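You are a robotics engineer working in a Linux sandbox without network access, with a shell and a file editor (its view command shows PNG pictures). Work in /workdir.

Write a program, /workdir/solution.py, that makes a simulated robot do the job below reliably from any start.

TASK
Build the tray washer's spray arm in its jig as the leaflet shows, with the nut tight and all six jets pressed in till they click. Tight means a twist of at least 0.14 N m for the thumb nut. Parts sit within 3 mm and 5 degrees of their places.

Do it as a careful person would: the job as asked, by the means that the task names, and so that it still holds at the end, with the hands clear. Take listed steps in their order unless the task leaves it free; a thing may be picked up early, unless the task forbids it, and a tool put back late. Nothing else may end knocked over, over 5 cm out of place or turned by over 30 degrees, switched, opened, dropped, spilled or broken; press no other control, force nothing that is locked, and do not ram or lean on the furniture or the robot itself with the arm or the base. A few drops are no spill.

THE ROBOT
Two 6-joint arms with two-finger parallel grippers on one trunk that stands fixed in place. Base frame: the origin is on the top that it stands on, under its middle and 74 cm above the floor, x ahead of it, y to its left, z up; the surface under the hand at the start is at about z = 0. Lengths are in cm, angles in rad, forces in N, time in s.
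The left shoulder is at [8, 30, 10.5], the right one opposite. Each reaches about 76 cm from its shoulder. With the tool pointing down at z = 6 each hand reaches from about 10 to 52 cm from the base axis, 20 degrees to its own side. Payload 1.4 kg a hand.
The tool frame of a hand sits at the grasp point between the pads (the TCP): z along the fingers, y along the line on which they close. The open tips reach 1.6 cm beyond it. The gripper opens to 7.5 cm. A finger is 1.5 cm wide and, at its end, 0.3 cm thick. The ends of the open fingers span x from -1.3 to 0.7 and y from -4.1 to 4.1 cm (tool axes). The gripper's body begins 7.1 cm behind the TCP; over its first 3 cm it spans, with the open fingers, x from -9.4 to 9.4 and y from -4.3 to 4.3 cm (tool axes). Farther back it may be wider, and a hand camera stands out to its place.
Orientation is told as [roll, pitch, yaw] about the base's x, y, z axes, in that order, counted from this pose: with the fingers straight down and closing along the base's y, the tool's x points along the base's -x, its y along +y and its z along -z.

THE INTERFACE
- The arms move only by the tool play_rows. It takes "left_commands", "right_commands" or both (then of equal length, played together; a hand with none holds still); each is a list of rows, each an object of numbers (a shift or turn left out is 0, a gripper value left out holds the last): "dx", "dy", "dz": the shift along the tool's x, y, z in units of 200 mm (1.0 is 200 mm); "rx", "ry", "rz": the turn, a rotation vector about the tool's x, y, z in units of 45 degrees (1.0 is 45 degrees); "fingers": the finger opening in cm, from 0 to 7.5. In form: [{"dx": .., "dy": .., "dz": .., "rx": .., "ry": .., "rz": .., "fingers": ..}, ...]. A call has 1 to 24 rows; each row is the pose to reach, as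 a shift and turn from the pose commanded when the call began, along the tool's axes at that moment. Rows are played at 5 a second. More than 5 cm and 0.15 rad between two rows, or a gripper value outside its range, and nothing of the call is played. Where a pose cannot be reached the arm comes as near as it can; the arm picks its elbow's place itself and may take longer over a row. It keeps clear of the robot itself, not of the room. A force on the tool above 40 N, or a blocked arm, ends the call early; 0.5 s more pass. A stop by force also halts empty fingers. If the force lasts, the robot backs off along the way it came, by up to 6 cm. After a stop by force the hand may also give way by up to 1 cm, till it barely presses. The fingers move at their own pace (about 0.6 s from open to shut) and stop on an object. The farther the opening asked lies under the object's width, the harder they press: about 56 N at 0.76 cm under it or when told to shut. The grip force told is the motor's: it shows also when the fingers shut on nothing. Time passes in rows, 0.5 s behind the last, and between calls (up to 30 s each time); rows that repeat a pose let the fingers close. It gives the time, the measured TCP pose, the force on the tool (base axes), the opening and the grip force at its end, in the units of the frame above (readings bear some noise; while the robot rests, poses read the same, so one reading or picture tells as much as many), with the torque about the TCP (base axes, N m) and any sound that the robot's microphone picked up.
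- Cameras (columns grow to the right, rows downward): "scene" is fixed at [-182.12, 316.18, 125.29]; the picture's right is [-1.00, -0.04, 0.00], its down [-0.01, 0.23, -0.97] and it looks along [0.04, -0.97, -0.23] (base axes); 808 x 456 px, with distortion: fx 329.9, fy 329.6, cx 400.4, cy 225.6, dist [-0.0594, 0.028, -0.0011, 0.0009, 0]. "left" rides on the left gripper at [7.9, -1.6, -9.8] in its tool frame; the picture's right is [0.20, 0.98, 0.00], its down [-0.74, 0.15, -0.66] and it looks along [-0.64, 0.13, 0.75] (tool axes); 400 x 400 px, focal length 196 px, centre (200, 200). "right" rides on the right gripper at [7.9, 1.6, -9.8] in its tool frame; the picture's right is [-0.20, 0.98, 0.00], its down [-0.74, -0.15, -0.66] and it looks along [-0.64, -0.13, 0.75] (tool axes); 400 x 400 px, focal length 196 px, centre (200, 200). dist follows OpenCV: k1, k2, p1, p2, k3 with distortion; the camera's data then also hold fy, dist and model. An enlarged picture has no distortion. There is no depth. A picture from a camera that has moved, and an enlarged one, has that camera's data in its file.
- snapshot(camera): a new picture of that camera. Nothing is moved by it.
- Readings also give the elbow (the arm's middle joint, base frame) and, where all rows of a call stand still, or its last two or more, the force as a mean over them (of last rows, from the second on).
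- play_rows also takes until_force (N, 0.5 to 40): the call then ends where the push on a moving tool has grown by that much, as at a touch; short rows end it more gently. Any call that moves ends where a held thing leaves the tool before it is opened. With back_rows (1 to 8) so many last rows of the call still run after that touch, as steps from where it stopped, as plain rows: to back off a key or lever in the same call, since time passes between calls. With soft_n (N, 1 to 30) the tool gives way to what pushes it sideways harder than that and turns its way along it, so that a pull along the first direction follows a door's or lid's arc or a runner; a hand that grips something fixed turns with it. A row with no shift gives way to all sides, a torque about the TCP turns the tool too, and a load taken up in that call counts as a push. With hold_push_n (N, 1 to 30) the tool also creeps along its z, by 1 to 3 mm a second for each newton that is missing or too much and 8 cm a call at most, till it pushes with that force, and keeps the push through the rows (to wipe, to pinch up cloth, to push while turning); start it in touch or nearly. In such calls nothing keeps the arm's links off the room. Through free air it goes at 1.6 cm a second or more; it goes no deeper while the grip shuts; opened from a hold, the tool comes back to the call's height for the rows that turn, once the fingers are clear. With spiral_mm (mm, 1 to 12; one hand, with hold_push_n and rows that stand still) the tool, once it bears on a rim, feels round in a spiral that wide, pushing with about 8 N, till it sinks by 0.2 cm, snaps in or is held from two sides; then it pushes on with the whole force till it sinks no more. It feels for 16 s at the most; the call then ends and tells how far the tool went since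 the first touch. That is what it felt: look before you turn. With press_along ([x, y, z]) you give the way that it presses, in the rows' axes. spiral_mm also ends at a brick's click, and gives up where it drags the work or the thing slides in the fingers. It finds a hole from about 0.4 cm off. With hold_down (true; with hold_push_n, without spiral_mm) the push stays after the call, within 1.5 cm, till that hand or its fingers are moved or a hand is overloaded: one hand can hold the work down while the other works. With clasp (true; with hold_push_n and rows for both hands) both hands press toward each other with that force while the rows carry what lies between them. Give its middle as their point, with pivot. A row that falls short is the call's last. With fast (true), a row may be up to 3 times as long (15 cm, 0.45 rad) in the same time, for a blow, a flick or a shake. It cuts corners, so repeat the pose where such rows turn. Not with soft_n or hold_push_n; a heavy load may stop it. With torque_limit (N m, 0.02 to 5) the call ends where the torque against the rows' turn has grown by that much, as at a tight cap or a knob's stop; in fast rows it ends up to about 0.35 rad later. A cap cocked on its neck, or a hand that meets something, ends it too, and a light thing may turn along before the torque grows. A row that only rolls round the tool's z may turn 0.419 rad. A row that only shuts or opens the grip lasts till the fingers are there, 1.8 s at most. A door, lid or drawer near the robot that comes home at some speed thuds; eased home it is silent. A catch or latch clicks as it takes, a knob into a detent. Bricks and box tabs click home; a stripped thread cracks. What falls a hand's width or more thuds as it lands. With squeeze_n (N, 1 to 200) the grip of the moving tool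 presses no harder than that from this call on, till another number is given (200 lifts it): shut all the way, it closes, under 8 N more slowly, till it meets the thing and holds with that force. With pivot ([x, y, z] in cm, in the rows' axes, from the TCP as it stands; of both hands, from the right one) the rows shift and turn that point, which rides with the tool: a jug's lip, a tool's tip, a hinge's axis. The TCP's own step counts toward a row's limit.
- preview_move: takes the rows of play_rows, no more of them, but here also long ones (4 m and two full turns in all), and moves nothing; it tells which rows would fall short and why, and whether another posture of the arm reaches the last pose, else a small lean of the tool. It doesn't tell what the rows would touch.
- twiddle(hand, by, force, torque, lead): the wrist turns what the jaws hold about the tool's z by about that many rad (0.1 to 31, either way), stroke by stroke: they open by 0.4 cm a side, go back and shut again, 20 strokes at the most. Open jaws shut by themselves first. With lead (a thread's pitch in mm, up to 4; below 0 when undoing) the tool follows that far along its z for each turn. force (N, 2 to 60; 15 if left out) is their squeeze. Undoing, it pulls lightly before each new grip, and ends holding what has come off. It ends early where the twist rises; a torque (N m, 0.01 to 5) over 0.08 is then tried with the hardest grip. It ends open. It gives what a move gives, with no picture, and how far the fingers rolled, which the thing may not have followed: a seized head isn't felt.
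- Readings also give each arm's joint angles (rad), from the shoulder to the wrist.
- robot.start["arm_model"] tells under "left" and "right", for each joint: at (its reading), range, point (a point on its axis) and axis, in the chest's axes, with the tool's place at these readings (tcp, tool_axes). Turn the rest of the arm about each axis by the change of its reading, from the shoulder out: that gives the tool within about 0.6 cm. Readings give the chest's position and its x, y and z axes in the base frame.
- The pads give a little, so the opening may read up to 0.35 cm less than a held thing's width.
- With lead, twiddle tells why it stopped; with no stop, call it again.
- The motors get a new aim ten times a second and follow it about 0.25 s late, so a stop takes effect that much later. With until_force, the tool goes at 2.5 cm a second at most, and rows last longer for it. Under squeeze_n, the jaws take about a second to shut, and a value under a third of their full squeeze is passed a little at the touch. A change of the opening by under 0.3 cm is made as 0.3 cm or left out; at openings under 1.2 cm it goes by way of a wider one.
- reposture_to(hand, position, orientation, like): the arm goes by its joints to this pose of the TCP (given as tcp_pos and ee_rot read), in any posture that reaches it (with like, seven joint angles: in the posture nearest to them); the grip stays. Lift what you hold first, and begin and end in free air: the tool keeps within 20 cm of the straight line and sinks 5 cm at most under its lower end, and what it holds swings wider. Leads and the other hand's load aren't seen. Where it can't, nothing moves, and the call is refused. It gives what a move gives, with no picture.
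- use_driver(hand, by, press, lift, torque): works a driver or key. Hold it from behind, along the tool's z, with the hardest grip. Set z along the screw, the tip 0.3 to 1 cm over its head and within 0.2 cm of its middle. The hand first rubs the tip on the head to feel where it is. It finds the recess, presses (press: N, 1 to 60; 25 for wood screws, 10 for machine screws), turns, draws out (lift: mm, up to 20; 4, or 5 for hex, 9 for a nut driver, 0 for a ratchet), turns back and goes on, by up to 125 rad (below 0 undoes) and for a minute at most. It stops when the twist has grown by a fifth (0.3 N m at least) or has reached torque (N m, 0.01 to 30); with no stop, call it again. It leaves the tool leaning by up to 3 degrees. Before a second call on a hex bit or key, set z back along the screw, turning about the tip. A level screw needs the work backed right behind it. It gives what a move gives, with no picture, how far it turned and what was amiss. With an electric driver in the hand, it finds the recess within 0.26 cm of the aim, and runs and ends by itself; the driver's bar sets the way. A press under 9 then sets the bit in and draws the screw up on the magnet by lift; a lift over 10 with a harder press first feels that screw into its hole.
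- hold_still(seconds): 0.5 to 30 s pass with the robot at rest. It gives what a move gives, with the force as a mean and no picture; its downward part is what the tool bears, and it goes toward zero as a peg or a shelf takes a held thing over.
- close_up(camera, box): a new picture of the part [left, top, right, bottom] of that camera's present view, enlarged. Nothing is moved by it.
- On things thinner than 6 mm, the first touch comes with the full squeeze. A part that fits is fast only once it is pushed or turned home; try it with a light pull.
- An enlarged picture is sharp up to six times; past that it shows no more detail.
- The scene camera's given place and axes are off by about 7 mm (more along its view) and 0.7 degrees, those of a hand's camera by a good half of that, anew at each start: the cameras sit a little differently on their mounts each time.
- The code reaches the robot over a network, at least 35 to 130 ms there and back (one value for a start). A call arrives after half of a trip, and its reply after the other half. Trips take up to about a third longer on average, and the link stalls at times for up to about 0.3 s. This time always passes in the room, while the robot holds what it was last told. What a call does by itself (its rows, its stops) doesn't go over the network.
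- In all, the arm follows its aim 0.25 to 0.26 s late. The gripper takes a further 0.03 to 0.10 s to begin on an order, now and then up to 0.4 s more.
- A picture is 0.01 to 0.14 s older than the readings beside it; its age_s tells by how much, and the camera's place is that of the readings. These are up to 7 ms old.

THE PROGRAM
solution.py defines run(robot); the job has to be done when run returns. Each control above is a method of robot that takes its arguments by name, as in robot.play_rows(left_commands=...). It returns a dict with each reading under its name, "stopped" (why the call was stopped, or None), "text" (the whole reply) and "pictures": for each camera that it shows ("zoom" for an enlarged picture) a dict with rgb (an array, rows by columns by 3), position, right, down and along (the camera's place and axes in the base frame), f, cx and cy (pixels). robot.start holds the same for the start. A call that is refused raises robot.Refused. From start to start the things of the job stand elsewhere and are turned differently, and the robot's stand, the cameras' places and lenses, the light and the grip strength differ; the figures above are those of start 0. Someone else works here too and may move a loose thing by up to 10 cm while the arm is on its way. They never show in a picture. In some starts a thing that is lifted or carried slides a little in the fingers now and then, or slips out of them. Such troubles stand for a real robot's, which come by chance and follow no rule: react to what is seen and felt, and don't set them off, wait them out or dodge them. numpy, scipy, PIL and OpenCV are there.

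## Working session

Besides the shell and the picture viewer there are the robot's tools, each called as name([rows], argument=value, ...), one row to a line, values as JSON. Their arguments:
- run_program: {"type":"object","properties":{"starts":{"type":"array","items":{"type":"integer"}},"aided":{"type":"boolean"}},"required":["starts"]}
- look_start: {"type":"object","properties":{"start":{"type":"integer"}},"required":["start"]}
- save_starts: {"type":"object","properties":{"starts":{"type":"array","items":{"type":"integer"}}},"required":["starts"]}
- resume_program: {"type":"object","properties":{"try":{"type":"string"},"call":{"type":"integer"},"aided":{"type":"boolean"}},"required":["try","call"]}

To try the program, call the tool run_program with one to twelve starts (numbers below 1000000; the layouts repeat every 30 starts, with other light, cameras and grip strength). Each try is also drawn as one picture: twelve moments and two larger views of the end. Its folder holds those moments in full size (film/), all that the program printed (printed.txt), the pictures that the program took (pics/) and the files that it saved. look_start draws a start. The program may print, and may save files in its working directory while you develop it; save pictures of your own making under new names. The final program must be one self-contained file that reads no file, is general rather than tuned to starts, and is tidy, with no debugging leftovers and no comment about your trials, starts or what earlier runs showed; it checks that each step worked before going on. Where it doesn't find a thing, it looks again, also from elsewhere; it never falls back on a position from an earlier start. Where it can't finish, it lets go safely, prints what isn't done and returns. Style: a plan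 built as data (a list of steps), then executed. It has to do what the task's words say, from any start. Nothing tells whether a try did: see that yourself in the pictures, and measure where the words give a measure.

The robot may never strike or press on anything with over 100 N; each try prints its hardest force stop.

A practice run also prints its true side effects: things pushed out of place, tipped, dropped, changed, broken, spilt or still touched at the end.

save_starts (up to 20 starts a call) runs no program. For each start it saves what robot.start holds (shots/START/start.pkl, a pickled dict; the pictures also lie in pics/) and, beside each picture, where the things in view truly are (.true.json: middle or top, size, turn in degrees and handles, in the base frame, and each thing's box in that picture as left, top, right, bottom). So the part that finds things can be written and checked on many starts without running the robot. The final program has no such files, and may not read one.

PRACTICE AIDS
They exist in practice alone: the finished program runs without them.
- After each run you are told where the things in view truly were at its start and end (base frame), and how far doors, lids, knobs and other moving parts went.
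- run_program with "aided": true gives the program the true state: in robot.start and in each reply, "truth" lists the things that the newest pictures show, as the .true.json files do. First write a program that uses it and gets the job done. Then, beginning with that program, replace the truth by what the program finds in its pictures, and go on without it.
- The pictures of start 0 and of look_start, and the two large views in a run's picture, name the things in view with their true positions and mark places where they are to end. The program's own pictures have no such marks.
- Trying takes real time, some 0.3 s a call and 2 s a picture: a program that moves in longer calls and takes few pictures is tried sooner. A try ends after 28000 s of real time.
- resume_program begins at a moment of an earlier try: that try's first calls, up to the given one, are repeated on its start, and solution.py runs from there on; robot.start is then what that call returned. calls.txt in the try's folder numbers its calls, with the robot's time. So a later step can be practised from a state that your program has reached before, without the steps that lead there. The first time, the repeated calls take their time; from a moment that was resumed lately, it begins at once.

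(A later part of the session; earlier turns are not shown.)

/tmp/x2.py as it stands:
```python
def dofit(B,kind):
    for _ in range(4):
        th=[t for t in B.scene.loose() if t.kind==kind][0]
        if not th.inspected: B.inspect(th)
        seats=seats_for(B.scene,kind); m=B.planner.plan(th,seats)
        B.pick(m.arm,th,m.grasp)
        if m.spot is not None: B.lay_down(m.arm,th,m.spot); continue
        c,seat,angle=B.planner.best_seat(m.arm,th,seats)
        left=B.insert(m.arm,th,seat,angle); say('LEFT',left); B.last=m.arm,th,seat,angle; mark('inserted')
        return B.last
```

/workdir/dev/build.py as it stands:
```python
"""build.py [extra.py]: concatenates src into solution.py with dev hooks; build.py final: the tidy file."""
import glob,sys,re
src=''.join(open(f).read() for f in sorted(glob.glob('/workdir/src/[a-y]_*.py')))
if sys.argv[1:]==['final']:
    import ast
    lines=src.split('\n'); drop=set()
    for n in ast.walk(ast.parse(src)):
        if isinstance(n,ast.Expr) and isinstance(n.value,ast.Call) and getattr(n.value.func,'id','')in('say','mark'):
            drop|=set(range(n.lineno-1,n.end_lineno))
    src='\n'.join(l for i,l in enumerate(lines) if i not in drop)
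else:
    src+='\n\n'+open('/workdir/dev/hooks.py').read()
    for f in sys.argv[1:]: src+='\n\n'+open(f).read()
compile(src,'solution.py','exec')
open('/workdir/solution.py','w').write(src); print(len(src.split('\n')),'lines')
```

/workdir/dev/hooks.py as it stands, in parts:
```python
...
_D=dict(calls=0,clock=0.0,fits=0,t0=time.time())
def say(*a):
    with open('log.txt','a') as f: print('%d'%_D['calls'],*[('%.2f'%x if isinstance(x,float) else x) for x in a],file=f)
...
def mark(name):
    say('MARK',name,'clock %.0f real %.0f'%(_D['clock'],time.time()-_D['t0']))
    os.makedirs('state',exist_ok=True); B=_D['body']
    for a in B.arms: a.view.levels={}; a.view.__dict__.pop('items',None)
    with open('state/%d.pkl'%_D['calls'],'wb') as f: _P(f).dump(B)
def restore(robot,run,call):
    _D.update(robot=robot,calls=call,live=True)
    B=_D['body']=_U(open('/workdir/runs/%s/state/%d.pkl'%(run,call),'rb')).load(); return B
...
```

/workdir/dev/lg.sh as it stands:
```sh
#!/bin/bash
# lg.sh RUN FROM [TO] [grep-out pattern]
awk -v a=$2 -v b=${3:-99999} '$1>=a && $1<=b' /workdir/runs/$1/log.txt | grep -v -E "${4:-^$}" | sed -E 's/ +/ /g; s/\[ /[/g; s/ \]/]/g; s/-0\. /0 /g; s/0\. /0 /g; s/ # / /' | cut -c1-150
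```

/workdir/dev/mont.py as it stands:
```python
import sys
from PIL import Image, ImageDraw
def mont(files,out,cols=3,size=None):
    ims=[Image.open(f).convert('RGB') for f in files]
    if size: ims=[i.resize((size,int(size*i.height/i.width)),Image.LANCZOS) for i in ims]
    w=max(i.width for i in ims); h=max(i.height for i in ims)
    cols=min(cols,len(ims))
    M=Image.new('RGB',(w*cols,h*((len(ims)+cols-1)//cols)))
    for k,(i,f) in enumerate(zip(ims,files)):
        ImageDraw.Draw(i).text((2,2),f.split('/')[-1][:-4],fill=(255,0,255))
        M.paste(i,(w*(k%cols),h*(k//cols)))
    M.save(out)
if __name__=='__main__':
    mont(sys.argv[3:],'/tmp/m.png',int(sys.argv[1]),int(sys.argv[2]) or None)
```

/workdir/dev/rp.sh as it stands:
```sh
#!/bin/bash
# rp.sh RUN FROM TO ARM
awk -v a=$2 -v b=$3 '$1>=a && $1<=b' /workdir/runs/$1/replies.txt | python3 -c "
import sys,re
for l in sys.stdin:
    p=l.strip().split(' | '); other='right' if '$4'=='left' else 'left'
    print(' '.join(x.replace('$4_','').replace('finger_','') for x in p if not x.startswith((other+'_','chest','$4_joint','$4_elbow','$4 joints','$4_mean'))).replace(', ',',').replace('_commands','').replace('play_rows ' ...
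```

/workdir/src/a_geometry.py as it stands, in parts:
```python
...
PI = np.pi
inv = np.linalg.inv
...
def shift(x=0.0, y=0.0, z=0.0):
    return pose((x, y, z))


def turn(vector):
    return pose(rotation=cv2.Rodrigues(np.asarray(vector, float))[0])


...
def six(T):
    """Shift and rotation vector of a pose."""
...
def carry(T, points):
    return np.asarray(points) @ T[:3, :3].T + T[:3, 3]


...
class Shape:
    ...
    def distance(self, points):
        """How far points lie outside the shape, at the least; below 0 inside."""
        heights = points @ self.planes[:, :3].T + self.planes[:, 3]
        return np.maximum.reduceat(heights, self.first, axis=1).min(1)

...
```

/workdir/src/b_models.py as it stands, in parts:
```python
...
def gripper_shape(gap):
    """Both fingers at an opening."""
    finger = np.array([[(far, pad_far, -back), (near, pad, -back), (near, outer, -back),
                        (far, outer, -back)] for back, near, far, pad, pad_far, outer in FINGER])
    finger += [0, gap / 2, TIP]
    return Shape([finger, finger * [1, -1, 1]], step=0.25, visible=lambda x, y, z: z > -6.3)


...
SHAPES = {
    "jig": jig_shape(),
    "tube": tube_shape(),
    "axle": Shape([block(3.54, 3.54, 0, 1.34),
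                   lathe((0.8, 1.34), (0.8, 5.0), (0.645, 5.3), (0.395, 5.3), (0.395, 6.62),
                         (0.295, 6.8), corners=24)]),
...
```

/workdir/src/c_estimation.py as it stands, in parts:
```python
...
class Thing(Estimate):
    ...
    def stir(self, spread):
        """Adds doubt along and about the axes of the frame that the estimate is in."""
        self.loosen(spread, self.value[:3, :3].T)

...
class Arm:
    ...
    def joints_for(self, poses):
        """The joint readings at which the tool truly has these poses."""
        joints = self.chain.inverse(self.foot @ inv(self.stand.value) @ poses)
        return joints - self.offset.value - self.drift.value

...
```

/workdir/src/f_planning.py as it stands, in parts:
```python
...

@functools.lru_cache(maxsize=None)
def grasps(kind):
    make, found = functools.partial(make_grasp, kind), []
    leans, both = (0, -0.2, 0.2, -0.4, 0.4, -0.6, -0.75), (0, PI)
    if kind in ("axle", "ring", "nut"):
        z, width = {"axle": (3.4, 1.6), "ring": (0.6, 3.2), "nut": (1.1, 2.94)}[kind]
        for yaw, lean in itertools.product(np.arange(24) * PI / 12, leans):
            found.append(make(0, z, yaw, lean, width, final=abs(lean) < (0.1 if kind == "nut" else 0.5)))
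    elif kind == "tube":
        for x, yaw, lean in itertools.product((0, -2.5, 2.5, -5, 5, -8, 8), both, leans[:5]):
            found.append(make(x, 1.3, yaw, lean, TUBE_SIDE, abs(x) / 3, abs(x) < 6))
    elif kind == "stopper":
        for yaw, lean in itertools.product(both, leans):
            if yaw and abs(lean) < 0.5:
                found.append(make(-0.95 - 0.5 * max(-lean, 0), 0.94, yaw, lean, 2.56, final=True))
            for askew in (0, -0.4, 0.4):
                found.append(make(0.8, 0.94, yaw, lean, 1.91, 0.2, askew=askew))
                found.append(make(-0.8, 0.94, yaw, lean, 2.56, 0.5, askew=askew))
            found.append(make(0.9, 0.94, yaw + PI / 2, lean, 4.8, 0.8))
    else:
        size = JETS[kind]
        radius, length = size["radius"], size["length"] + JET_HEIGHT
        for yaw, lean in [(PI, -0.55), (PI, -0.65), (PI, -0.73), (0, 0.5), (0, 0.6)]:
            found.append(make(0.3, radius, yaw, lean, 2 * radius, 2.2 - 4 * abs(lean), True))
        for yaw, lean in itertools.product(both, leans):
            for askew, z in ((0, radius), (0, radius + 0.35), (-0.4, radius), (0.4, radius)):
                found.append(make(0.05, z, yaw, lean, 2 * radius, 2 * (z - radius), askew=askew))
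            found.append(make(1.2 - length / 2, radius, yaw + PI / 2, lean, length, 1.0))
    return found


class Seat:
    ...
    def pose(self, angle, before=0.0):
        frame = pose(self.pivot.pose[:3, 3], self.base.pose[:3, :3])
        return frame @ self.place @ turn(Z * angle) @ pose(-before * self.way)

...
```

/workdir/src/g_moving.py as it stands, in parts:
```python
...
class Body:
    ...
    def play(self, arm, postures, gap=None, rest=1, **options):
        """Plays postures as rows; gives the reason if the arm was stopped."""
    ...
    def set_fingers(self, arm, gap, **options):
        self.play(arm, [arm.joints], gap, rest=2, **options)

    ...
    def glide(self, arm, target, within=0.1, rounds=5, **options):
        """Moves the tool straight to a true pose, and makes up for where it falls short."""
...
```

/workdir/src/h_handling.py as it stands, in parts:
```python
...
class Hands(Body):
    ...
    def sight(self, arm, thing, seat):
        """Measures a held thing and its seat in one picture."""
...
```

```bash
cd /workdir && dev/lg.sh 021_start0 0 9999 'fit (jig|axle)'; dev/rp.sh 021_start0 299 320 left 200
```

```text
298 range [-2.06 2.06] -1.54 -1.44
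303 back [0 0.05 0.05 0 0 0.] [-1.9 0.8 -1.] [-0.01 0 0.05] 4.02
304 fit nut q 0.83 ev 1441/1694 strain 1.7 [0.08 -0.13 -0.05 0.18 0.7 -0.26]
304 nut [-0.01 0 0.62 0 0 2.35]
306 grip [-0.03 0.06 0.03 0 0 0.] [1.9 -0.3 -0.1] [0.04 0.05 -0.01] 2.90
307 push [-0.03 0.06 0.05 0 0 0.] [2.3 -1.8 5.2] [0.19 0.13 0.] 2.90
308 turn None [-0.01 0.11 0.06 0.01 0 -0.02] [-1.6 0.9 1.1] [0.07 0.07 0.04] 2.90
309 turn None [-0.05 0.09 0.07 0 0 0.] [0 0.3 0.4] [-0.08 -0.02 0.05] 2.90
310 turn None [0.14 0.12 0.07 0 0 -0.] [-2.7 1.2 -0.9] [0.06 0.02 0.08] 2.90
311 turn None [0.13 0.05 0.09 0.01 0 -0.] [0.9 -0.7 0.7] [-0.08 -0.02 0.07] 2.90
317 back [-0.04 0.01 0.03 0 0 -0.] [0.4 -0.6 1.4] [0 0.04 -0.03] 4.00
318 fit nut q 0.88 ev 1498/1742 strain 1.0 [0.08 -0.04 -0.08 -0.18 -0.12 -5.17]
318 nut [-0.01 0 0.57 0 0 2.26]
320 grip [-0.07 0.04 0.05 0 0 -0.] [-0.7 0.3 0.6] [0.05 0.01 0.01] 2.90
321 push [-0.05 0.01 0.07 0 0 -0.] [2.9 -1.2 4.7] [0.19 0.08 0.01] 2.90
322 turn None [-0.01 0.09 0.05 0.01 -0.01 -0.02] [-1.7 0.9 1.7] [0.13 0.03 0.04] 2.90
323 turn None [-0.09 0.06 0.07 0 0.01 -0.] [1.9 -0.6 1.9] [-0.08 -0.02 0.07] 2.90
324 turn None [0.01 0.1 0.1 0 0 0.01] [-1. 1.6 0.7] [-0.03 0.02 0.08] 2.90
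325 turn None [0.17 -0.01 0.12 0 0.01 0.] [1.3 -1. 1.] [0.04 0.08 0.06] 2.90
332 back [-0.06 0.05 0.01 0 0 -0.] [-4.2 2.6 -2.1] [-0.06 -0.02 0.02] 4.00
333 fit nut q 0.87 ev 1503/1741 strain 7.4 [0.07 0 -0.15 0.31 0.63 -20.34]
333 nut [0.01 0.02 0.49 0 -0.01 1.91]
335 grip [-0.03 0 -0.09 0.01 0 -0.01] [0.9 0.7 1.7] [0.01 0.06 -0.04] 2.88
336 push [-0.03 -0.02 -0.07 0.01 0 -0.01] [2.8 -1.1 4.6] [0.11 0.01 0.] 2.88
337 turn None [-0.01 0 -0.01 0.01 -0.01 -0.02] [-0.6 1.6 4.4] [0.14 0.08 0.09] 2.88
338 turn None [-0.09 0.06 -0.01 0 0 0.01] [2.9 -2.1 4.4] [0.02 0.1 0.08] 2.88
339 turn None [0.03 0.09 -0.02 0 0 -0.01] [2.3 -1.9 3.9] [0.15 0.16 0.03] 2.88
340 turn None [0.1 0 0.01 0 0.01 0.] [1.4 -1.5 4.7] [0.04 0.18 0.07] 2.88
343 fit nut q 0.88 ev 1566/1738 strain 1.9 [0.18 -0.01 -0.11 -0.18 -0.49 1.51]
343 nut [0.02 -0.01 0.4 0 0 1.93]
343 MARK x clock 400 real 91
299 {'commands': 3} clock: 323.8 tcp_pos: [31.98,8.36,9.12] ee_rot: [0.055,-0.047,-2.346] force: [0.6,-0.9,0.0] ft_torque: [-0.01,0.03,-0.03] gap: 4.02 force: 0.1
300 {'commands': 22} clock: 328.7 tcp_pos: [32.3,8.41,9.17] ee_rot: [-0.043,0.028,0.288] force: [0.2,0.3,0.9] ft_torque: [0.01,-0.06,-0.03] gap: 4.02 force: 0.1
301 {'commands': 7} clock: 330.6 tcp_pos: [32.43,8.37,9.34] ee_rot: [-0.019,0.06,1.009] force: [0.6,-0.1,-0.4] ft_torque: [-0.05,-0.02,-0.03] gap: 4.02 force: 0.1
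302 {'commands': 2} clock: 331.6 tcp_pos: [32.45,8.43,9.77] ee_rot: [-0.032,0.059,1.012] force: [1.6,-0.6,0.8] ft_torque: [-0.02,0.01,-0.01] gap: 4.02 force: 0.0
303 {'commands': 2} clock: 332.5 tcp_pos: [32.36,8.49,9.67] ee_rot: [-0.028,0.059,1.01] force: [-1.9,0.8,-1.0] ft_torque: [-0.01,0.0,0.05] gap: 4.02 force: 0.0
304 close_up {'camera': 'left','box': [162,142,234,214]} 5.55 times; it has an f,cx and cy of its own
305 {'commands': 3,'squeeze_n': 30} clock: 334.6 tcp_pos: [32.41,8.46,9.69] ee_rot: [-0.031,0.059,1.01] force: [1.3,-0.9,-0.2] ft_torque: [0.05,0.07,-0.04] gap: 2.9 force: 27.6
306 {'commands': 3} clock: 335.7 tcp_pos: [32.41,8.46,9.69] ee_rot: [-0.031,0.059,1.01] force: [1.9,-0.3,-0.1] ft_torque: [0.04,0.05,-0.01] gap: 2.9 force: 27.4
307 {'commands': 2} clock: 336.7 tcp_pos: [32.41,8.46,9.67] ee_rot: [-0.033,0.059,1.01] force: [2.3,-1.8,5.2] ft_torque: [0.19,0.13,0.0] gap: 2.9 force: 27.7
308 {'commands': 9,'torque_limit': 0.5} clock: 339.0 tcp_pos: [32.18,8.41,9.48] ee_rot: [-0.064,0.014,0.124] force: [-1.6,0.9,1.1] ft_torque: [0.07,0.07,0.04] gap: 2.9 force: 28.0
309 {'commands': 9,'torque_limit': 0.5} clock: 341.4 tcp_pos: [32.09,8.35,9.28] ee_rot: [-0.04,-0.033,-0.803] force: [0.0,0.3,0.4] ft_torque: [-0.08,-0.02,0.05] gap: 2.9 force: 28.0
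310 {'commands': 9,'torque_limit': 0.5} clock: 343.7 tcp_pos: [32.04,8.49,9.23] ee_rot: [0.009,-0.063,-1.705] force: [-2.7,1.2,-0.9] ft_torque: [0.06,0.02,0.08] gap: 2.9 force: 27.3
311 {'commands': 9,'torque_limit': 0.5} clock: 346.1 tcp_pos: [32.08,8.43,9.32] ee_rot: [0.058,-0.035,-2.609] force: [0.9,-0.7,0.7] ft_torque: [-0.08,-0.02,0.07] gap: 2.9 force: 28.1
312 {'commands': 2} clock: 347.0 tcp_pos: [32.04,8.44,9.34] ee_rot: [0.056,-0.035,-2.611] force: [-0.3,-0.9,-0.1] ft_torque: [-0.04,-0.03,0.08] gap: 2.9 force: 27.3
313 {'commands': 3} clock: 348.4 tcp_pos: [32.04,8.36,9.34] ee_rot: [0.056,-0.033,-2.613] force: [-0.2,-0.5,-1.0] ft_torque: [-0.06,-0.03,0.03] gap: 4.0 force: 0.1
314 {'commands': 22} clock: 353.3 tcp_pos: [32.03,8.41,9.62] ee_rot: [-0.056,0.012,-0.056] force: [-2.3,1.8,-1.0] ft_torque: [0.04,0.01,-0.03] gap: 4.0 force: 0.1
315 {'commands': 10} clock: 355.9 tcp_pos: [32.17,8.45,9.87] ee_rot: [-0.021,0.066,0.998] force: [1.0,-1.5,1.7] ft_torque: [0.05,0.03,0.05] gap: 4.0 force: 0.1
316 {'commands': 2} clock: 356.8 tcp_pos: [32.34,8.4,9.85] ee_rot: [-0.024,0.063,1.01] force: [0.6,-0.4,0.9] ft_torque: [0.02,0.02,-0.02] gap: 4.0 force: 0.0
317 {'commands': 2} clock: 357.8 tcp_pos: [32.42,8.51,9.69] ee_rot: [-0.024,0.061,1.012] force: [0.4,-0.6,1.4] ft_torque: [0.0,0.04,-0.03] gap: 4.0 force: 0.1
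318 close_up {'camera': 'left','box': [162,141,234,213]} 5.55 times; it has an f,cx and cy of its own
319 {'commands': 3,'squeeze_n': 30} clock: 359.8 tcp_pos: [32.48,8.5,9.67] ee_rot: [-0.033,0.061,1.016] force: [-0.1,0.0,-0.4] ft_torque: [0.03,0.02,0.03] gap: 2.9 force: 27.6
320 {'commands': 3} clock: 361.0 tcp_pos: [32.48,8.5,9.67] ee_rot: [-0.033,0.061,1.016] force: [-0.7,0.3,0.6] ft_torque: [0.05,0.01,0.01] gap: 2.9 force: 27.0
```

```bash
cd /workdir && cat > /tmp/x5.py <<'EOF'
def run(robot):
    try:
        B=restore(robot,'021_start0',343); arm,th,seat,angle=B.last
        hold=inv(seat.pose(0,.62))@arm.pose
        hold=turn(-Z*0)@hold
        def tool(a,h): return seat.pose(a,h)@hold
        angle=0
        def j7(a): return arm.joints_for(tool(a,.6))[5]
        lo,hi=arm.chain.range[5]
        a0=angle+(hi-.25-j7(angle)); a1=angle+(lo+.25-j7(angle))
        def sweep(a,b,h,**o):
            n=int(abs(b-a)/.12)+1
            r=B.play(arm,arm.joints_for(np.array([tool(x,h) for x in np.linspace(a,b,n+1)[1:]])),**o)
            return r
        def rep(n,a,h):
            r=_D['last']; say(n,np.round(six(inv(tool(a,h))@arm.pose),3).tolist(),arm.force,np.array(r['left_ft_torque']),arm.gap)
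        old=B.call
        def call(c,**k):
            r=old(c,**k); _D['last']=r; return r
        B.call=call
        h=.45; a=angle; done=False
        for k in range(8):
            B.set_fingers(arm,4.0)
            sweep(a,a0,h); B.glide(arm,tool(a0,h),.08,rounds=2); rep('back',a0,h)
            th.stir((0.02,0.02,.1,.01,.01,.1)); B.sight(arm,th,seat); left=six(inv(seat.pose(0))@th.pose)[2]; say('nut',left)
            B.set_fingers(arm,0,squeeze_n=40); rep('grip',a0,h)
            parts=np.linspace(a0,a1,3 if left>.17 else 33)
            for p,q in zip(parts,parts[1:]):
                s=sweep(p,q,h,torque_limit=.5); rep('turn '+str(s),q,h)
                if s or _D['last']['left_ft_torque'][2]>.2: done=True; break
            a=q; h=max(h-.075,0)
            if done: break
        del B.call; mark('x')
    except Exception: print(traceback.format_exc()[-600:])
EOF
python dev/build.py /tmp/x5.py
```

```text
1848 lines
```

resume_program(try="021_start0", call=343)

```text
start 0: the program ran to its end; ended at 610 s after 139 calls; force stops 0; side effects: spray nut is still touched; picture: runs/022_start0/film.png
truly, at the start (base frame, cm): spray tube middle [11.8, 1.8, 1.3], turned 87.0 degrees; end stopper middle [51.2, 44.3, 1.0], turned 132.0 degrees; end stopper middle [38.3, -16.0, 1.0], turned 174.0 degrees; thumb nut middle [44.9, -27.0, 0.8], turned 40.0 degrees; blue jet middle [38.9, 29.6, 1.0], turned -179.0 degrees; blue jet middle [35.2, 45.2, 1.0], turned -163.0 degrees; blue jet middle [34.9, 39.1, 1.0], turned -56.0 degrees; red jet middle [45.9, 37.0, 1.1], turned -100.0 degrees; jet holder middle [27.5, 40.0, 1.2], turned -90.0 degrees; leaflet middle [59.7, -0.3, 13.3], turned -91.0 degrees
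truly, at the end (base frame, cm): brass axle middle [32.5, 9.0, 4.6], turned -92.0 degrees; bearing ring middle [32.5, 9.0, 3.2], turned -71.0 degrees; spray tube middle [32.5, 9.0, 5.1], turned 90.0 degrees; end stopper middle [38.3, -16.0, 1.0], turned 174.0 degrees; thumb nut middle [32.5, 9.0, 7.3], turned -85.0 degrees; leaflet middle [59.7, -0.3, 13.3], turned -91.0 degrees; jet holder middle [27.5, 40.0, 1.2], turned -90.0 degrees
```

```bash
cd /workdir && dev/lg.sh 022_start0 0 9999 'fit' | grep -E "nut|back"; dev/lg.sh 022_start0 0 9999 'fit' | tail -n 24; tail -n 7 runs/022_start0/replies.txt | cut -c1-420
```

```text
348 back [-0.059, 0.074, 0.019, 0.001, -0.002, -0.006] [-3.6 1.7 -2.7] [-0.06 -0.04 -0.02] 3.98
349 nut 0.41
356 back [-0.007, -0.024, -0.01, -0.002, -0.0, 0.001] [1.4 -1. 0.] [-0.04 0.04 -0.04] 3.96
357 nut 0.34
365 back [-0.081, 0.025, 0.034, -0.0, 0.002, -0.002] [0.3 -0.8 -0.8] [0.02 0.03 -0.06] 3.96
366 nut 0.30
373 back [0.001, 0.061, 0.018, 0.001, -0.002, -0.002] [-1.6 0.5 -1.] [0.01 -0.02 -0.04] 4.02
374 nut 0.24
381 back [0.019, 0.028, -0.071, 0.001, 0.001, 0.0] [1.5 -0.5 0.5] [0.02 0.01 -0.03] 4.02
382 nut 0.18
390 back [-0.091, 0.064, 0.055, -0.001, -0.001, -0.007] [0.3 0 0.1] [0.01 0.04 -0.03] 4.02
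391 nut 0.11
429 back [-0.085, 0.07, 0.03, 0.003, -0.002, -0.006] [-0.9 0.4 -0.4] [-0.01 0 -0.03] 3.96
430 nut 0.05
468 back [-0.113, 0.062, 0.047, -0.005, -0.002, -0.002] [-0.2 0.3 -1.1] [0 0.02 0.01] 3.96
469 nut 0.01
456 turn None [0.017, 0.071, 0.022, 0.004, 0.001, -0.008] [1.7 -2.7 3.6] [0.03 0.13 0.05] 2.88
457 turn None [0.047, 0.067, -0.01, -0.003, -0.005, 0.004] [4.5 -4.5 6.6] [0.11 0.15 0.04] 2.88
458 turn None [0.013, 0.048, 0.011, 0.002, 0.001, -0.001] [2.1 -2.6 5.1] [0.09 0.16 0.08] 2.88
459 turn None [0.055, 0.005, 0.011, -0.002, -0.003, -0.007] [3.3 -2. 4.9] [0.07 0.14 0.05] 2.88
460 turn None [0.054, -0.005, 0.016, -0.0, -0.003, 0.001] [1.2 -2.1 4.3] [0.11 0.13 0.03] 2.88
461 turn None [0.04, -0.0, 0.026, 0.003, 0.004, -0.003] [0 -0.9 2.7] [0.04 0.11 0.07] 2.88
462 turn None [-0.008, -0.018, 0.021, 0.001, 0.005, 0.007] [1.9 -1.8 4.3] [0.12 0.1 0.04] 2.88
463 turn None [-0.104, -0.028, 0.059, 0.0, -0.002, 0.002] [-1.9 0.4 3.] [0.07 0.06 0.09] 2.88
468 back [-0.113, 0.062, 0.047, -0.005, -0.002, -0.002] [-0.2 0.3 -1.1] [0 0.02 0.01] 3.96
469 nut 0.01
470 grip [-0.125, 0.002, -0.095, -0.0, -0.003, -0.003] [0.9 -0.6 -0.6] [-0.05 -0.03 0.] 2.90
471 turn None [-0.086, 0.047, -0.038, 0.002, -0.003, -0.005] [-1.3 0.8 0.2] [-0.07 -0.07 0.06] 2.90
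472 turn None [-0.047, 0.071, -0.046, 0.002, -0.003, -0.008] [-1.7 1.8 0.5] [-0.05 0.08 0.07] 2.90
473 turn None [-0.192, 0.053, -0.007, -0.0, 0.001, 0.004] [-4.7 3.7 -0.8] [-0.03 -0.08 0.06] 2.90
474 turn None [-0.074, -0.002, -0.019, 0.002, -0.0, -0.001] [-2. 1.5 -0.8] [-0.01 0.05 0.06] 2.88
475 turn None [-0.073, 0.022, 0.001, 0.001, -0.002, -0.005] [-4.9 3.1 -0.3] [-0.16 -0.06 0.07] 2.88
476 turn None [-0.076, -0.001, -0.003, -0.001, -0.0, -0.005] [-1.8 2. 0.] [-0.12 -0.06 0.04] 2.88
477 turn None [-0.049, 0.035, -0.004, -0.001, -0.005, -0.003] [-1.7 1.5 0.4] [-0.08 -0.05 0.07] 2.88
478 turn None [-0.082, 0.072, 0.002, 0.002, 0.002, 0.001] [-1.2 1.8 0.] [-0.09 -0.07 0.07] 2.88
479 turn None [-0.094, 0.038, -0.003, -0.001, 0.001, -0.002] [-1.8 2.1 0.2] [-0.04 -0.1 0.07] 2.88
480 turn None [-0.088, 0.031, 0.012, 0.002, -0.003, -0.01] [0.2 1.2 0.] [-0.06 0.02 0.1] 2.88
481 turn None [-0.077, 0.06, 0.015, 0.002, 0.002, -0.008] [-2.6 1.5 0.1] [-0.08 -0.08 0.19] 2.88
482 turn None [-0.108, 0.071, 0.01, 0.003, -0.004, -0.011] [1.3 1.2 -0.2] [-0.11 0.06 0.22] 2.88
482 MARK x clock 610 real 372
476 play_rows {'left_commands': 2, 'torque_limit': 0.5} clock: 604.6 | left_tcp_pos: [32.37, 8.24, 8.93] | left_ee_rot: [-0.056, 0.028, 0.337] | left_force: [-1.8, 2.0, 0.0] | left_ft_torque: [-0.12, -0.06, 0.04] | left_finger_gap: 2.88 | left_finger_force: 33.4 | left_joint angles: [0.56, 0.344, 0.0, 1.567, 1.204, 1.513, 0.899] | left_elbow: [15.2, 24.2, 35.41] | right_tcp_pos: [19.19, -45.11, 15.13] | right_ee_rot:
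477 play_rows {'left_commands': 2, 'torque_limit': 0.5} clock: 605.6 | left_tcp_pos: [32.3, 8.25, 8.91] | left_ee_rot: [-0.058, 0.017, 0.222] | left_force: [-1.7, 1.5, 0.4] | left_ft_torque: [-0.08, -0.05, 0.07] | left_finger_gap: 2.88 | left_finger_force: 34.2 | left_joint angles: [0.572, 0.356, 0.0, 1.552, 1.206, 1.517, 0.796] | left_elbow: [15.4, 23.91, 35.3] | right_tcp_pos: [19.19, -45.11, 15.13] | right_ee_rot:
478 play_rows {'left_commands': 2, 'torque_limit': 0.5} clock: 606.5 | left_tcp_pos: [32.3, 8.28, 8.88] | left_ee_rot: [-0.061, 0.017, 0.105] | left_force: [-1.2, 1.8, 0.0] | left_ft_torque: [-0.09, -0.07, 0.07] | left_finger_gap: 2.88 | left_finger_force: 33.2 | left_joint angles: [0.581, 0.372, 0.0, 1.531, 1.213, 1.513, 0.686] | left_elbow: [15.69, 23.6, 35.1] | right_tcp_pos: [19.19, -45.11, 15.13] | right_ee_rot:
479 play_rows {'left_commands': 2, 'torque_limit': 0.5} clock: 607.5 | left_tcp_pos: [32.28, 8.23, 8.86] | left_ee_rot: [-0.058, 0.01, -0.005] | left_force: [-1.8, 2.1, 0.2] | left_ft_torque: [-0.04, -0.1, 0.07] | left_finger_gap: 2.88 | left_finger_force: 34.0 | left_joint angles: [0.595, 0.386, 0.0, 1.511, 1.222, 1.518, 0.59] | left_elbow: [15.9, 23.3, 34.96] | right_tcp_pos: [19.19, -45.11, 15.13] | right_ee_rot: 
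480 play_rows {'left_commands': 2, 'torque_limit': 0.5} clock: 608.4 | left_tcp_pos: [32.24, 8.21, 8.83] | left_ee_rot: [-0.061, 0.0, -0.11] | left_force: [0.2, 1.2, 0.0] | left_ft_torque: [-0.06, 0.02, 0.1] | left_finger_gap: 2.88 | left_finger_force: 32.9 | left_joint angles: [0.606, 0.389, 0.0, 1.506, 1.218, 1.517, 0.496] | left_elbow: [15.9, 23.21, 34.89] | right_tcp_pos: [19.19, -45.11, 15.13] | right_ee_rot: [0
481 play_rows {'left_commands': 2, 'torque_limit': 0.5} clock: 609.4 | left_tcp_pos: [32.2, 8.23, 8.8] | left_ee_rot: [-0.059, -0.002, -0.225] | left_force: [-2.6, 1.5, 0.1] | left_ft_torque: [-0.08, -0.08, 0.19] | left_finger_gap: 2.88 | left_finger_force: 33.4 | left_joint angles: [0.618, 0.4, 0.0, 1.491, 1.225, 1.517, 0.393] | left_elbow: [16.01, 22.9, 34.77] | right_tcp_pos: [19.19, -45.11, 15.13] | right_ee_rot:
482 play_rows {'left_commands': 2, 'torque_limit': 0.5} clock: 610.3 | left_tcp_pos: [32.2, 8.22, 8.79] | left_ee_rot: [-0.059, -0.014, -0.335] | left_force: [1.3, 1.2, -0.2] | left_ft_torque: [-0.11, 0.06, 0.22] | left_finger_gap: 2.88 | left_finger_force: 33.6 | left_joint angles: [0.63, 0.4, 0.0, 1.489, 1.222, 1.517, 0.295] | left_elbow: [15.91, 22.81, 34.79] | right_tcp_pos: [19.19, -45.11, 15.13] | right_ee_rot:
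```

```bash
cd /workdir && cat > /tmp/x5.py <<'EOF'
def run(robot):
    try:
        B=restore(robot,'022_start0',482); arm,th,seat,angle=B.last
        hold=inv(seat.pose(0,0))@arm.pose
        def tool(a): return seat.pose(a,0)@hold
        old=B.call
        def call(c,**k):
            r=old(c,**k); _D['last']=r; return r
        B.call=call
        B.set_fingers(arm,0,squeeze_n=200)
        for k in range(1,19):
            B.play(arm,arm.joints_for(np.array([tool(-.11*k)])))
            r=_D['last']; say(k,np.round(six(inv(tool(-.11*k))@arm.pose),3).tolist(),arm.force,np.array(r['left_ft_torque']),arm.gap,arm.grip,[x for x in r if 'sound' in x or 'hear' in x])
    except Exception: print(traceback.format_exc()[-600:])
EOF
python dev/build.py /tmp/x5.py
```

```text
1828 lines
```

resume_program(try="022_start0", call=482)

```text
start 0: the program ran to its end; ended at 629 s after 19 calls; force stops 0; side effects: spray nut is still touched; picture: runs/023_start0/film.png
truly, at the start (base frame, cm): spray tube middle [11.8, 1.8, 1.3], turned 87.0 degrees; end stopper middle [51.2, 44.3, 1.0], turned 132.0 degrees; end stopper middle [38.3, -16.0, 1.0], turned 174.0 degrees; thumb nut middle [44.9, -27.0, 0.8], turned 40.0 degrees; blue jet middle [38.9, 29.6, 1.0], turned -179.0 degrees; blue jet middle [35.2, 45.2, 1.0], turned -163.0 degrees; blue jet middle [34.9, 39.1, 1.0], turned -56.0 degrees; red jet middle [45.9, 37.0, 1.1], turned -100.0 degrees; jet holder middle [27.5, 40.0, 1.2], turned -90.0 degrees; leaflet middle [59.7, -0.3, 13.3], turned -91.0 degrees
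truly, at the end (base frame, cm): brass axle middle [32.5, 9.0, 4.6], turned -92.0 degrees; bearing ring middle [32.5, 9.1, 3.2], turned -71.0 degrees; spray tube middle [32.5, 9.0, 5.1], turned 90.0 degrees; end stopper middle [38.3, -16.0, 1.0], turned 174.0 degrees; thumb nut middle [32.5, 9.0, 7.3], turned -95.0 degrees; leaflet middle [59.7, -0.3, 13.3], turned -91.0 degrees; jet holder middle [27.5, 40.0, 1.2], turned -90.0 degrees
```

```bash
cd /workdir && dev/lg.sh 023_start0 0 9999 'fit'; cat runs/023_start0/printed.txt | tail -n 5; grep -o "sound[^|]*" runs/023_start0/replies.txt | head
```

```text
484 1 [0.038, -0.007, -0.0, -0.003, 0.001, -0.012] [-1.9 1.5 -0.8] [-0.13 0.1 0.28] 2.88 56.50 []
485 2 [0.013, 0.001, 0.007, -0.001, 0.002, -0.045] [-1.1 1.1 -0.2] [-0.11 0.05 0.74] 2.88 55.90 []
486 3 [0.144, 0.015, 0.003, 0.001, 0.008, -0.024] [1.8 -0.6 0.4] [-0.01 0.02 0.9] 2.88 55.50 []
487 4 [-0.044, 0.054, 0.006, 0.004, 0.0, 0.028] [1.3 -1.5 0.2] [0.09 0.09 0.53] 2.82 51.90 []
488 5 [-0.105, 0.099, 0.011, 0.001, -0.004, -0.023] [2.6 -1.2 1.3] [0.01 0.16 0.78] 2.80 51.20 []
489 6 [0.011, 0.077, -0.002, -0.002, -0.011, -0.053] [2.4 -1.6 1.7] [-0.07 0.09 1.22] 2.86 54.00 []
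490 7 [0.242, 0.057, 0.022, -0.001, 0.007, 0.027] [0.6 -1.2 0.2] [-0.05 0.04 1.05] 2.90 55.90 []
491 8 [0.067, 0.103, 0.018, 0.0, 0.004, 0.021] [1.5 -0.2 0.3] [-0.02 0.12 0.77] 2.88 54.70 []
492 9 [0.191, 0.106, 0.011, 0.0, 0.004, 0.014] [1.9 -0.2 0.4] [-0.04 0.04 0.55] 2.82 52.30 []
493 10 [0.164, 0.09, 0.011, 0.002, 0.003, -0.029] [1.5 -0.4 0.1] [-0.01 0.14 0.82] 2.84 52.00 []
494 11 [0.033, 0.097, 0.005, -0.003, -0.003, -0.02] [1.5 -1.6 1.1] [-0.05 0.17 1.02] 2.88 55.20 []
495 12 [0.19, 0.097, 0.012, -0.003, 0.0, -0.006] [3. -1.1 0.2] [-0.14 0.09 0.99] 2.90 55.90 []
496 13 [0.047, 0.113, 0.036, 0.0, 0.002, 0.053] [1.6 -0.7 -0.2] [-0.14 0.14 0.55] 2.84 53.10 []
497 14 [-0.001, 0.12, 0.014, -0.004, -0.0, -0.005] [3.4 -2.2 0.7] [-0.13 0.22 0.56] 2.80 51.80 []
498 15 [-0.037, 0.04, -0.007, -0.011, -0.01, -0.041] [1.7 -2.8 1.2] [0.13 0.24 1.02] 2.84 52.60 []
499 16 [0.108, 0.047, -0.015, -0.001, -0.006, -0.024] [3.2 -4.9 -0.1] [0.01 0.02 1.24] 2.88 55.40 []
500 17 [0.266, 0.075, -0.007, -0.001, 0.007, 0.021] [2.7 -1.5 -0.4] [-0.03 0.07 0.9] 2.88 55.80 []
501 18 [0.058, 0.064, 0.031, 0.003, 0.006, 0.039] [2.5 -0.1 0.1] [-0.02 0.01 0.55] 2.84 53.00 []
```

```bash
cd /workdir
cat > /tmp/x5.py <<'EOF'
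def run(robot):
    try:
        B=restore(robot,'022_start0',482); arm,th,seat,angle=B.last
        B.set_fingers(arm,4.0,squeeze_n=200); B.glide(arm,shift(z=3)@arm.pose,.4); th.seat=seat
        mark('nut')
        arm,th,seat,angle=dofit(B,'stopper')
    except Exception: print(traceback.format_exc()[-600:])
EOF
python dev/build.py /tmp/x2.py /tmp/x5.py
```

```text
1833 lines
```

resume_program(try="022_start0", call=482)

```text
start 0: the program ran to its end; ended at 637 s after 20 calls; force stops 0; side effects: spray end1 is still touched; picture: runs/024_start0/film.png
truly, at the start (base frame, cm): spray tube middle [11.8, 1.8, 1.3], turned 87.0 degrees; end stopper middle [51.2, 44.3, 1.0], turned 132.0 degrees; end stopper middle [38.3, -16.0, 1.0], turned 174.0 degrees; thumb nut middle [44.9, -27.0, 0.8], turned 40.0 degrees; blue jet middle [38.9, 29.6, 1.0], turned -179.0 degrees; blue jet middle [35.2, 45.2, 1.0], turned -163.0 degrees; blue jet middle [34.9, 39.1, 1.0], turned -56.0 degrees; red jet middle [45.9, 37.0, 1.1], turned -100.0 degrees; jet holder middle [27.5, 40.0, 1.2], turned -90.0 degrees; leaflet middle [59.7, -0.3, 13.3], turned -91.0 degrees
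truly, at the end (base frame, cm): brass axle middle [32.5, 9.0, 4.6], turned -92.0 degrees; bearing ring middle [32.5, 9.1, 3.2], turned -71.0 degrees; spray tube middle [32.5, 9.0, 5.1], turned 90.0 degrees; end stopper middle [38.2, -15.9, 4.2], turned 173.0 degrees; thumb nut middle [32.5, 9.0, 7.3], turned -85.0 degrees; blue jet middle [38.9, 29.6, 1.0], turned -179.0 degrees; jet holder middle [27.5, 40.0, 1.2], turned -90.0 degrees; leaflet middle [59.7, -0.3, 13.3], turned -91.0 degrees
Traceback (most recent call last):
  File "solution.py", line 1831, in run
    arm,th,seat,angle=dofit(B,'stopper')
                      ~~~~~^^^^^^^^^^^^^
  File "solution.py", line 1819, in dofit
    B.pick(m.arm,th,m.grasp)
    ~~~~~~^^^^^^^^^^^^^^^^^^
  File "solution.py", line 1654, in pick
    self.check_hold(arm, thing)
    ~~~~~~~~~~~~~~~^^^^^^^^^^^^
  File "solution.py", line 1669, in check_hold
    raise Trouble(f"the {thing.kind} is not in the fingers as it should be")
<run_path>.Trouble: the stopper is not in the fingers as it should be
```

```bash
cd /workdir && dev/lg.sh 024_start0 0 9999; dev/rp.sh 024_start0 497 503 right 220; ls runs/024_start0/fits; python dev/mont.py 4 400 runs/024_start0/fits/*.jpg
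```

```text
484 MARK nut clock 613 real 2
484 route 2.40 0 2 [1.76 5.]
485 route 1.80 0 2 [5. 5.]
488 ['stopper 0.88 0', 'stopper 0.19 180', 'stopper 0.13 315', 'stopper 0.06 135']
488 fit stopper q 0.94 ev 1277/1357 strain 3.0 [0.02 0.15 0.1 -0.55 0.5 -6.86]
488 fit stopper q 0.94 ev 1277/1196 strain 0.6 [0.02 0.16 -0.3 -0.6 0.55 -6.88]
488 plan stopper [37.99 -16.36 0.94] take [1.3 0.26] home [1.97 2.96] direct inf
488 route 0.90 0 2 [5. 1.6]
491 fit stopper q 0.91 ev 1429/1583 strain 6.9 [0.04 0.04 -0.09 1.07 -0.07 0.58]
494 fit stopper q 0.92 ev 1488/1630 strain 15.7 [-0.07 0.08 -0.02 0.92 1.31 0.06]
499 fit stopper q 0.86 ev 1433/1607 strain 5.2 [-0.06 0.02 0.04 0.72 0.38 0.16]
500 at grasp [-0.04 0.04 0.08 0 0 0.]
501 grip stopper 2.50 1.91 [0.04 0 -0.08 0 0 -0.]
497 {'commands': 2,'until_force': 20} clock: 632.5 tcp_pos: [38.16,-16.82,1.61] ee_rot: [-0.054,-0.069,-0.076] force: [-0.1,-1.0,-0.4] ft_torque: [-0.04,-0.01,0.02] gap: 3.92 force: 0.0
498 {'commands': 2,'until_force': 20} clock: 633.5 tcp_pos: [38.19,-16.74,1.59] ee_rot: [-0.054,-0.073,-0.084] force: [0.4,0.3,-0.7] ft_torque: [-0.03,-0.02,0.0] gap: 3.92 force: 0.0
499 close_up {'camera': 'right','box': [155,142,243,230]} 4.54 times; it has an f,cx and cy of its own
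500 {'commands': 2} clock: 634.5 tcp_pos: [38.26,-16.79,1.65] ee_rot: [-0.053,-0.077,-0.086] force: [1.1,-0.5,0.2] ft_torque: [-0.04,-0.02,0.01] gap: 3.92 force: 0.0
501 {'commands': 3} clock: 635.9 tcp_pos: [38.27,-16.76,1.72] ee_rot: [-0.046,-0.08,-0.087] force: [0.2,0.1,-0.1] ft_torque: [0.0,-0.01,0.01] gap: 2.5 force: 56.0
502 {'commands': 4} clock: 637.2 tcp_pos: [38.16,-16.8,4.95] ee_rot: [-0.049,-0.075,-0.085] force: [-0.1,-0.9,-0.9] ft_torque: [-0.02,0.01,0.02] gap: 2.5 force: 55.7
0488.jpg
0491.jpg
0494.jpg
0499.jpg
```

View /tmp/m.png

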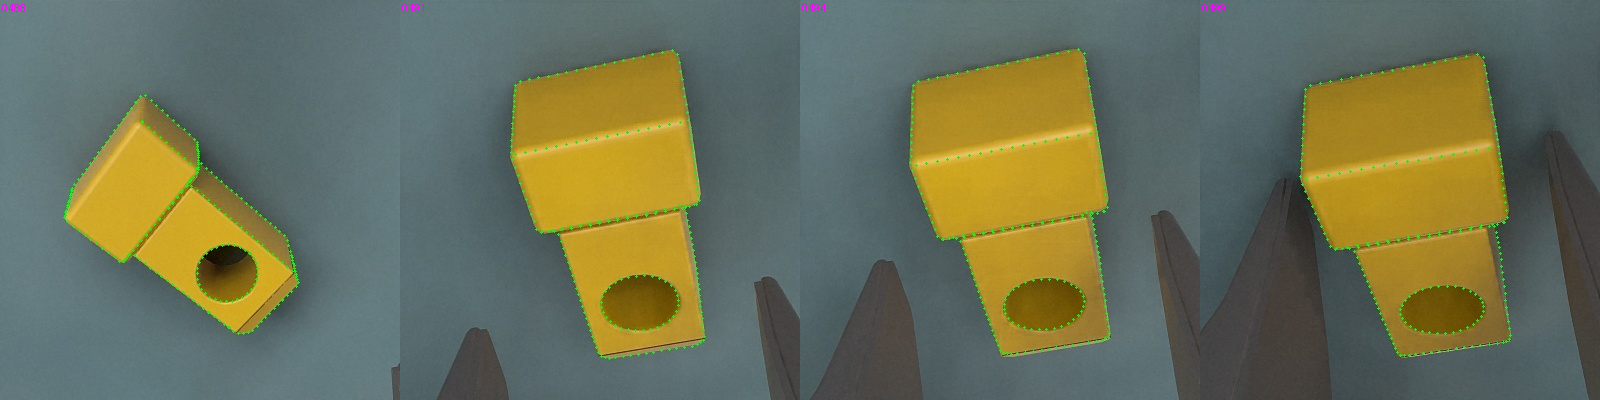

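```bash
cd /workdir && python - <<'EOF'
import re
p='src/f_planning.py'; s=open(p).read()
s=s.replace('''                found.append(make(0.8, 0.94, yaw, lean, 1.91, 0.2, askew=askew))
                found.append(make(-0.8, 0.94, yaw, lean, 2.56, 0.5, askew=askew))
''','''                found.append(make(1.4, 0.94, yaw, lean, 1.91, 0.4, askew=askew))
                found.append(make(2.3, 0.94, yaw, lean, 1.91, 0.6, askew=askew))
                found.append(make(-0.6, 0.94, yaw, lean, 2.56, 0.2, askew=askew))
''')
s=s.replace('''            found.append(make(1.2 - length / 2, radius, yaw + PI / 2, lean, length, 1.0))
    return found
''','''            found.append(make(1.2 - length / 2, radius, yaw + PI / 2, lean, length, 1.0))
    return [grasp for grasp in found if is_clean(grasp, SHAPES[kind])]
''')
s=s.replace('''@functools.lru_cache(maxsize=None)
def grasps(kind):''','''def is_clean(grasp, shape):
    """Whether the fingers meet nothing of a shape that is wider than what they are to hold."""
    edges = gripper_shape(grasp.width + 0.4).points
    return shape.distance(carry(grasp.held, edges)).min() > 0.12


@functools.lru_cache(maxsize=None)
def grasps(kind):''')
s=s.replace('"ring": (0.6, 3.2), "nut": (1.1, 2.94)','"ring": (0.6, 3.4), "nut": (1.1, 3.04)')
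open(p,'w').write(s)
EOF
cat > /tmp/t1.py <<'EOF'
exec(open('/workdir/dev/lib.py').read())
for k in ('axle','ring','nut','tube','stopper','blue jet','red jet'):
    g=grasps(k); grasps.cache_clear(); old=is_clean; is_clean=lambda *a:True; n=len(grasps(k)); is_clean=old; grasps.cache_clear()
    print(k,len(g),n,sum(x.final for x in g))
EOF
python /tmp/t1.py
cat > /tmp/x5.py <<'EOF'
def run(robot):
    try:
        B=restore(robot,'024_start0',484)
        arm,th,seat,angle=dofit(B,'stopper')
    except Exception: print(traceback.format_exc()[-600:])
EOF
python dev/build.py /tmp/x2.py /tmp/x5.py
```

```text
axle 168 168 120
ring 168 168 120
nut 168 168 24
tube 70 70 50
stopper 121 145 5
blue jet 68 75 5
red jet 71 75 5
1838 lines
```

resume_program(try="024_start0", call=484)

```text
start 0: the program ran to its end; ended at 719 s after 92 calls; force stops 0; side effects: spray end1 is still touched; picture: runs/025_start0/film.png
truly, at the start (base frame, cm): spray tube middle [11.8, 1.8, 1.3], turned 87.0 degrees; end stopper middle [51.2, 44.3, 1.0], turned 132.0 degrees; end stopper middle [38.3, -16.0, 1.0], turned 174.0 degrees; thumb nut middle [44.9, -27.0, 0.8], turned 40.0 degrees; blue jet middle [38.9, 29.6, 1.0], turned -179.0 degrees; blue jet middle [35.2, 45.2, 1.0], turned -163.0 degrees; blue jet middle [34.9, 39.1, 1.0], turned -56.0 degrees; red jet middle [45.9, 37.0, 1.1], turned -100.0 degrees; jet holder middle [27.5, 40.0, 1.2], turned -90.0 degrees; leaflet middle [59.7, -0.3, 13.3], turned -91.0 degrees
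truly, at the end (base frame, cm): spray tube middle [32.5, 8.9, 5.1], turned 90.0 degrees; end stopper middle [51.2, 44.3, 1.0], turned 132.0 degrees; end stopper middle [32.6, 28.9, 5.2], turned 90.0 degrees; blue jet middle [38.9, 29.6, 1.0], turned -179.0 degrees; blue jet middle [18.7, 44.3, 1.0], turned -99.0 degrees; blue jet middle [34.9, 39.1, 1.0], turned -56.0 degrees; red jet middle [16.6, 31.7, 1.1], turned 68.0 degrees; red jet middle [45.9, 37.0, 1.1], turned -100.0 degrees; jet holder middle [27.5, 40.0, 1.2], turned -90.0 degrees; leaflet middle [59.7, -0.3, 13.3], turned -91.0 degrees
```

```bash
cd /workdir && dev/lg.sh 025_start0 0 9999 'route|fit (jig|holder)' | tail -n 62; python dev/mont.py 4 400 $(ls runs/025_start0/fits/*.jpg | tail -n 8)
```

```text
488 ['stopper 0.88 0', 'stopper 0.20 180', 'stopper 0.13 315', 'stopper 0.05 135']
488 fit stopper q 0.94 ev 1279/1495 strain 2.8 [0.02 0.17 0.08 -0.5 0.52 -6.87]
488 fit stopper q 0.94 ev 1280/1482 strain 0.7 [0.02 0.17 -0.31 -0.54 0.57 -6.88]
488 plan stopper [37.99 -16.36 0.94] take [1.34 0.26] home [1.97 2.97] direct inf
491 fit stopper q 0.91 ev 1448/1586 strain 7.3 [0.03 0.01 -0.12 1. -0.21 0.66]
496 fit stopper q 0.94 ev 1533/1606 strain 7.2 [0 0.04 -0.01 0.57 0.89 0.12]
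501 fit stopper q 0.91 ev 1518/1636 strain 2.5 [-0.09 0.05 0.03 0.32 0.44 0.03]
503 at grasp [-0.03 -0.01 0.1 0 0 0.]
504 grip stopper 2.52 2.56 [0.03 0 -0.1 0 0 -0.]
506 fit stopper q 0.89 ev 1220/1457 strain 3.7 [0.08 -0.03 -0.16 0.15 -0.89 0.58]
509 fit stopper q 0.90 ev 1230/1384 strain 1.8 [-0.01 -0.04 0.06 -0.93 -0.34 -0.23]
511 adv left 0.07 lead 0.00 [0.01 -0.04 0 0 0 -0.] [0.3 4.1 1.]
512 adv left 0.02 lead 0.25 [-0.07 -0.05 0.01 0 0 -0.] [1.3 0.9 1.2]
513 adv left 0.01 lead 0.54 [-0.07 -0.05 0.02 0 0 -0.] [0.9 1.8 4.7]
514 adv left 0.01 lead 0.84 [-0.08 -0.05 0.02 0 0 -0.] [1.6 1.5 6.7]
519 fit stopper q 0.94 ev 1471/1881 strain 1.4 [-0.17 0.03 0.09 -0.7 0.38 0.22]
519 plan stopper [13.05 -0.66 0.94] take [0 0.21] home [1.97 3.18] direct 1.97
524 fit stopper q 0.82 ev 1316/1585 strain 5.2 [0.23 0.09 -0.08 0.35 0.75 -0.5]
530 fit stopper q 0.80 ev 1313/1585 strain 1.0 [-0.02 -0.03 0.01 0.19 0.29 -0.19]
535 fit stopper q 0.79 ev 1303/1642 strain 0.8 [0.01 0.02 -0.01 0.08 0.24 -0.2]
537 at grasp [-0.01 -0.01 0.08 0 0 -0.]
538 grip stopper 2.52 2.56 [0.01 0 -0.08 0 0 0.]
540 fit stopper q 0.81 ev 1183/1459 strain 0.4 [0.02 0.01 -0.03 0 0.34 -0.46]
545 fit stopper q 0.82 ev 1191/1443 strain 0.1 [0 0.01 0 0.21 -0.01 0.05]
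547 fit stopper q 0.79 ev 801/1001 strain 0.7 [-0.01 -0.01 0.02 -0.02 0.26 0.18]
547 fit tube q 1.00 ev 816/833 strain 8.2 [0.31 -0.01 0.07 -0.11 0.52 0.11]
550 fit stopper q 0.79 ev 772/958 strain 1.1 [0 -0.02 0.02 -0.23 0.24 0.19]
550 fit tube q 0.99 ev 813/817 strain 0.5 [-0.01 -0.03 0.06 -0.04 -0.08 -0.1]
550 miss 0.09
553 fit stopper q 0.79 ev 775/953 strain 3.2 [0 -0.04 0.05 -0.4 0.31 0.18]
553 fit tube q 1.00 ev 814/836 strain 22.5 [-0.04 0.05 -0.13 0.3 1.7 0.05]
553 miss 0.05
556 fit stopper q 0.75 ev 723/927 strain 27.2 [-0.05 0.05 -0.08 0.62 1.53 0.08]
556 fit tube q 1.00 ev 845/848 strain 6.6 [-0.05 0.03 -0.07 0.18 0.88 -0.01]
556 miss 0.12
559 fit stopper q 0.75 ev 685/870 strain 25.1 [-0.05 0.04 -0.05 0.72 1.39 0.1]
559 fit tube q 0.99 ev 847/830 strain 1.3 [0.03 0.04 0.02 -0.01 -0.29 -0.02]
559 miss 0.11
562 fit stopper q 0.75 ev 682/866 strain 15.5 [-0.03 0.03 -0.04 0.4 1.13 0.05]
562 fit tube q 1.00 ev 828/838 strain 15.4 [-0.06 -0.02 -0.08 0.19 1.31 -0.01]
562 miss 0.07
565 fit stopper q 0.75 ev 754/943 strain 16.6 [-0.04 0.04 -0.06 0.35 1.11 0.1]
565 fit tube q 1.00 ev 822/821 strain 5.7 [-0.05 0 -0.03 0.15 0.77 -0.01]
565 miss 0.08
565 aim [-0.06 0.01 -0.08 0 0 -0.] [0.02 0.02 0.04 0 0 0.]
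565 MARK aimed clock 708 real 72
566 adv left 3.44 lead 0.13 [0 0.13 0.04 0 0 -0.] [1.1 0.3 0.7]
567 adv left 3.07 lead 0.06 [0 0.04 0.05 0 0 0.] [1.3 1. -0.3]
568 adv left 2.91 lead 0.19 [0 0 0.08 0 0 0.] [1.5 2.2 1.2]
569 adv left 2.86 lead 0.45 [0 0.01 0.04 0 -0.01 0.] [0.7 2.4 1.3]
570 adv left 2.79 lead 0.68 [0 -0.01 0.01 0 -0.02 0.] [0.4 4. 2.9]
571 adv left 2.73 lead 0.92 [0 -0.01 -0.03 0 -0.04 -0.] [0.6 4.2 1.9]
572 adv left 2.71 lead 1.20 [0 -0.01 -0.06 0 -0.04 -0.] [0 5.2 1.4]
573 adv left 2.71 lead 1.49 [0 0 -0.08 0 -0.05 -0.] [-0.8 6.2 2.5]
574 adv left 2.62 lead 1.71 [0 0 -0.11 0 -0.06 -0.01] [-0.4 6.7 3.5]
575 adv left 2.57 lead 1.96 [0 0.02 -0.12 0 -0.08 -0.01] [-0.3 7.3 3.2]
576 LEFT 2.57
576 MARK inserted clock 719 real 86
```

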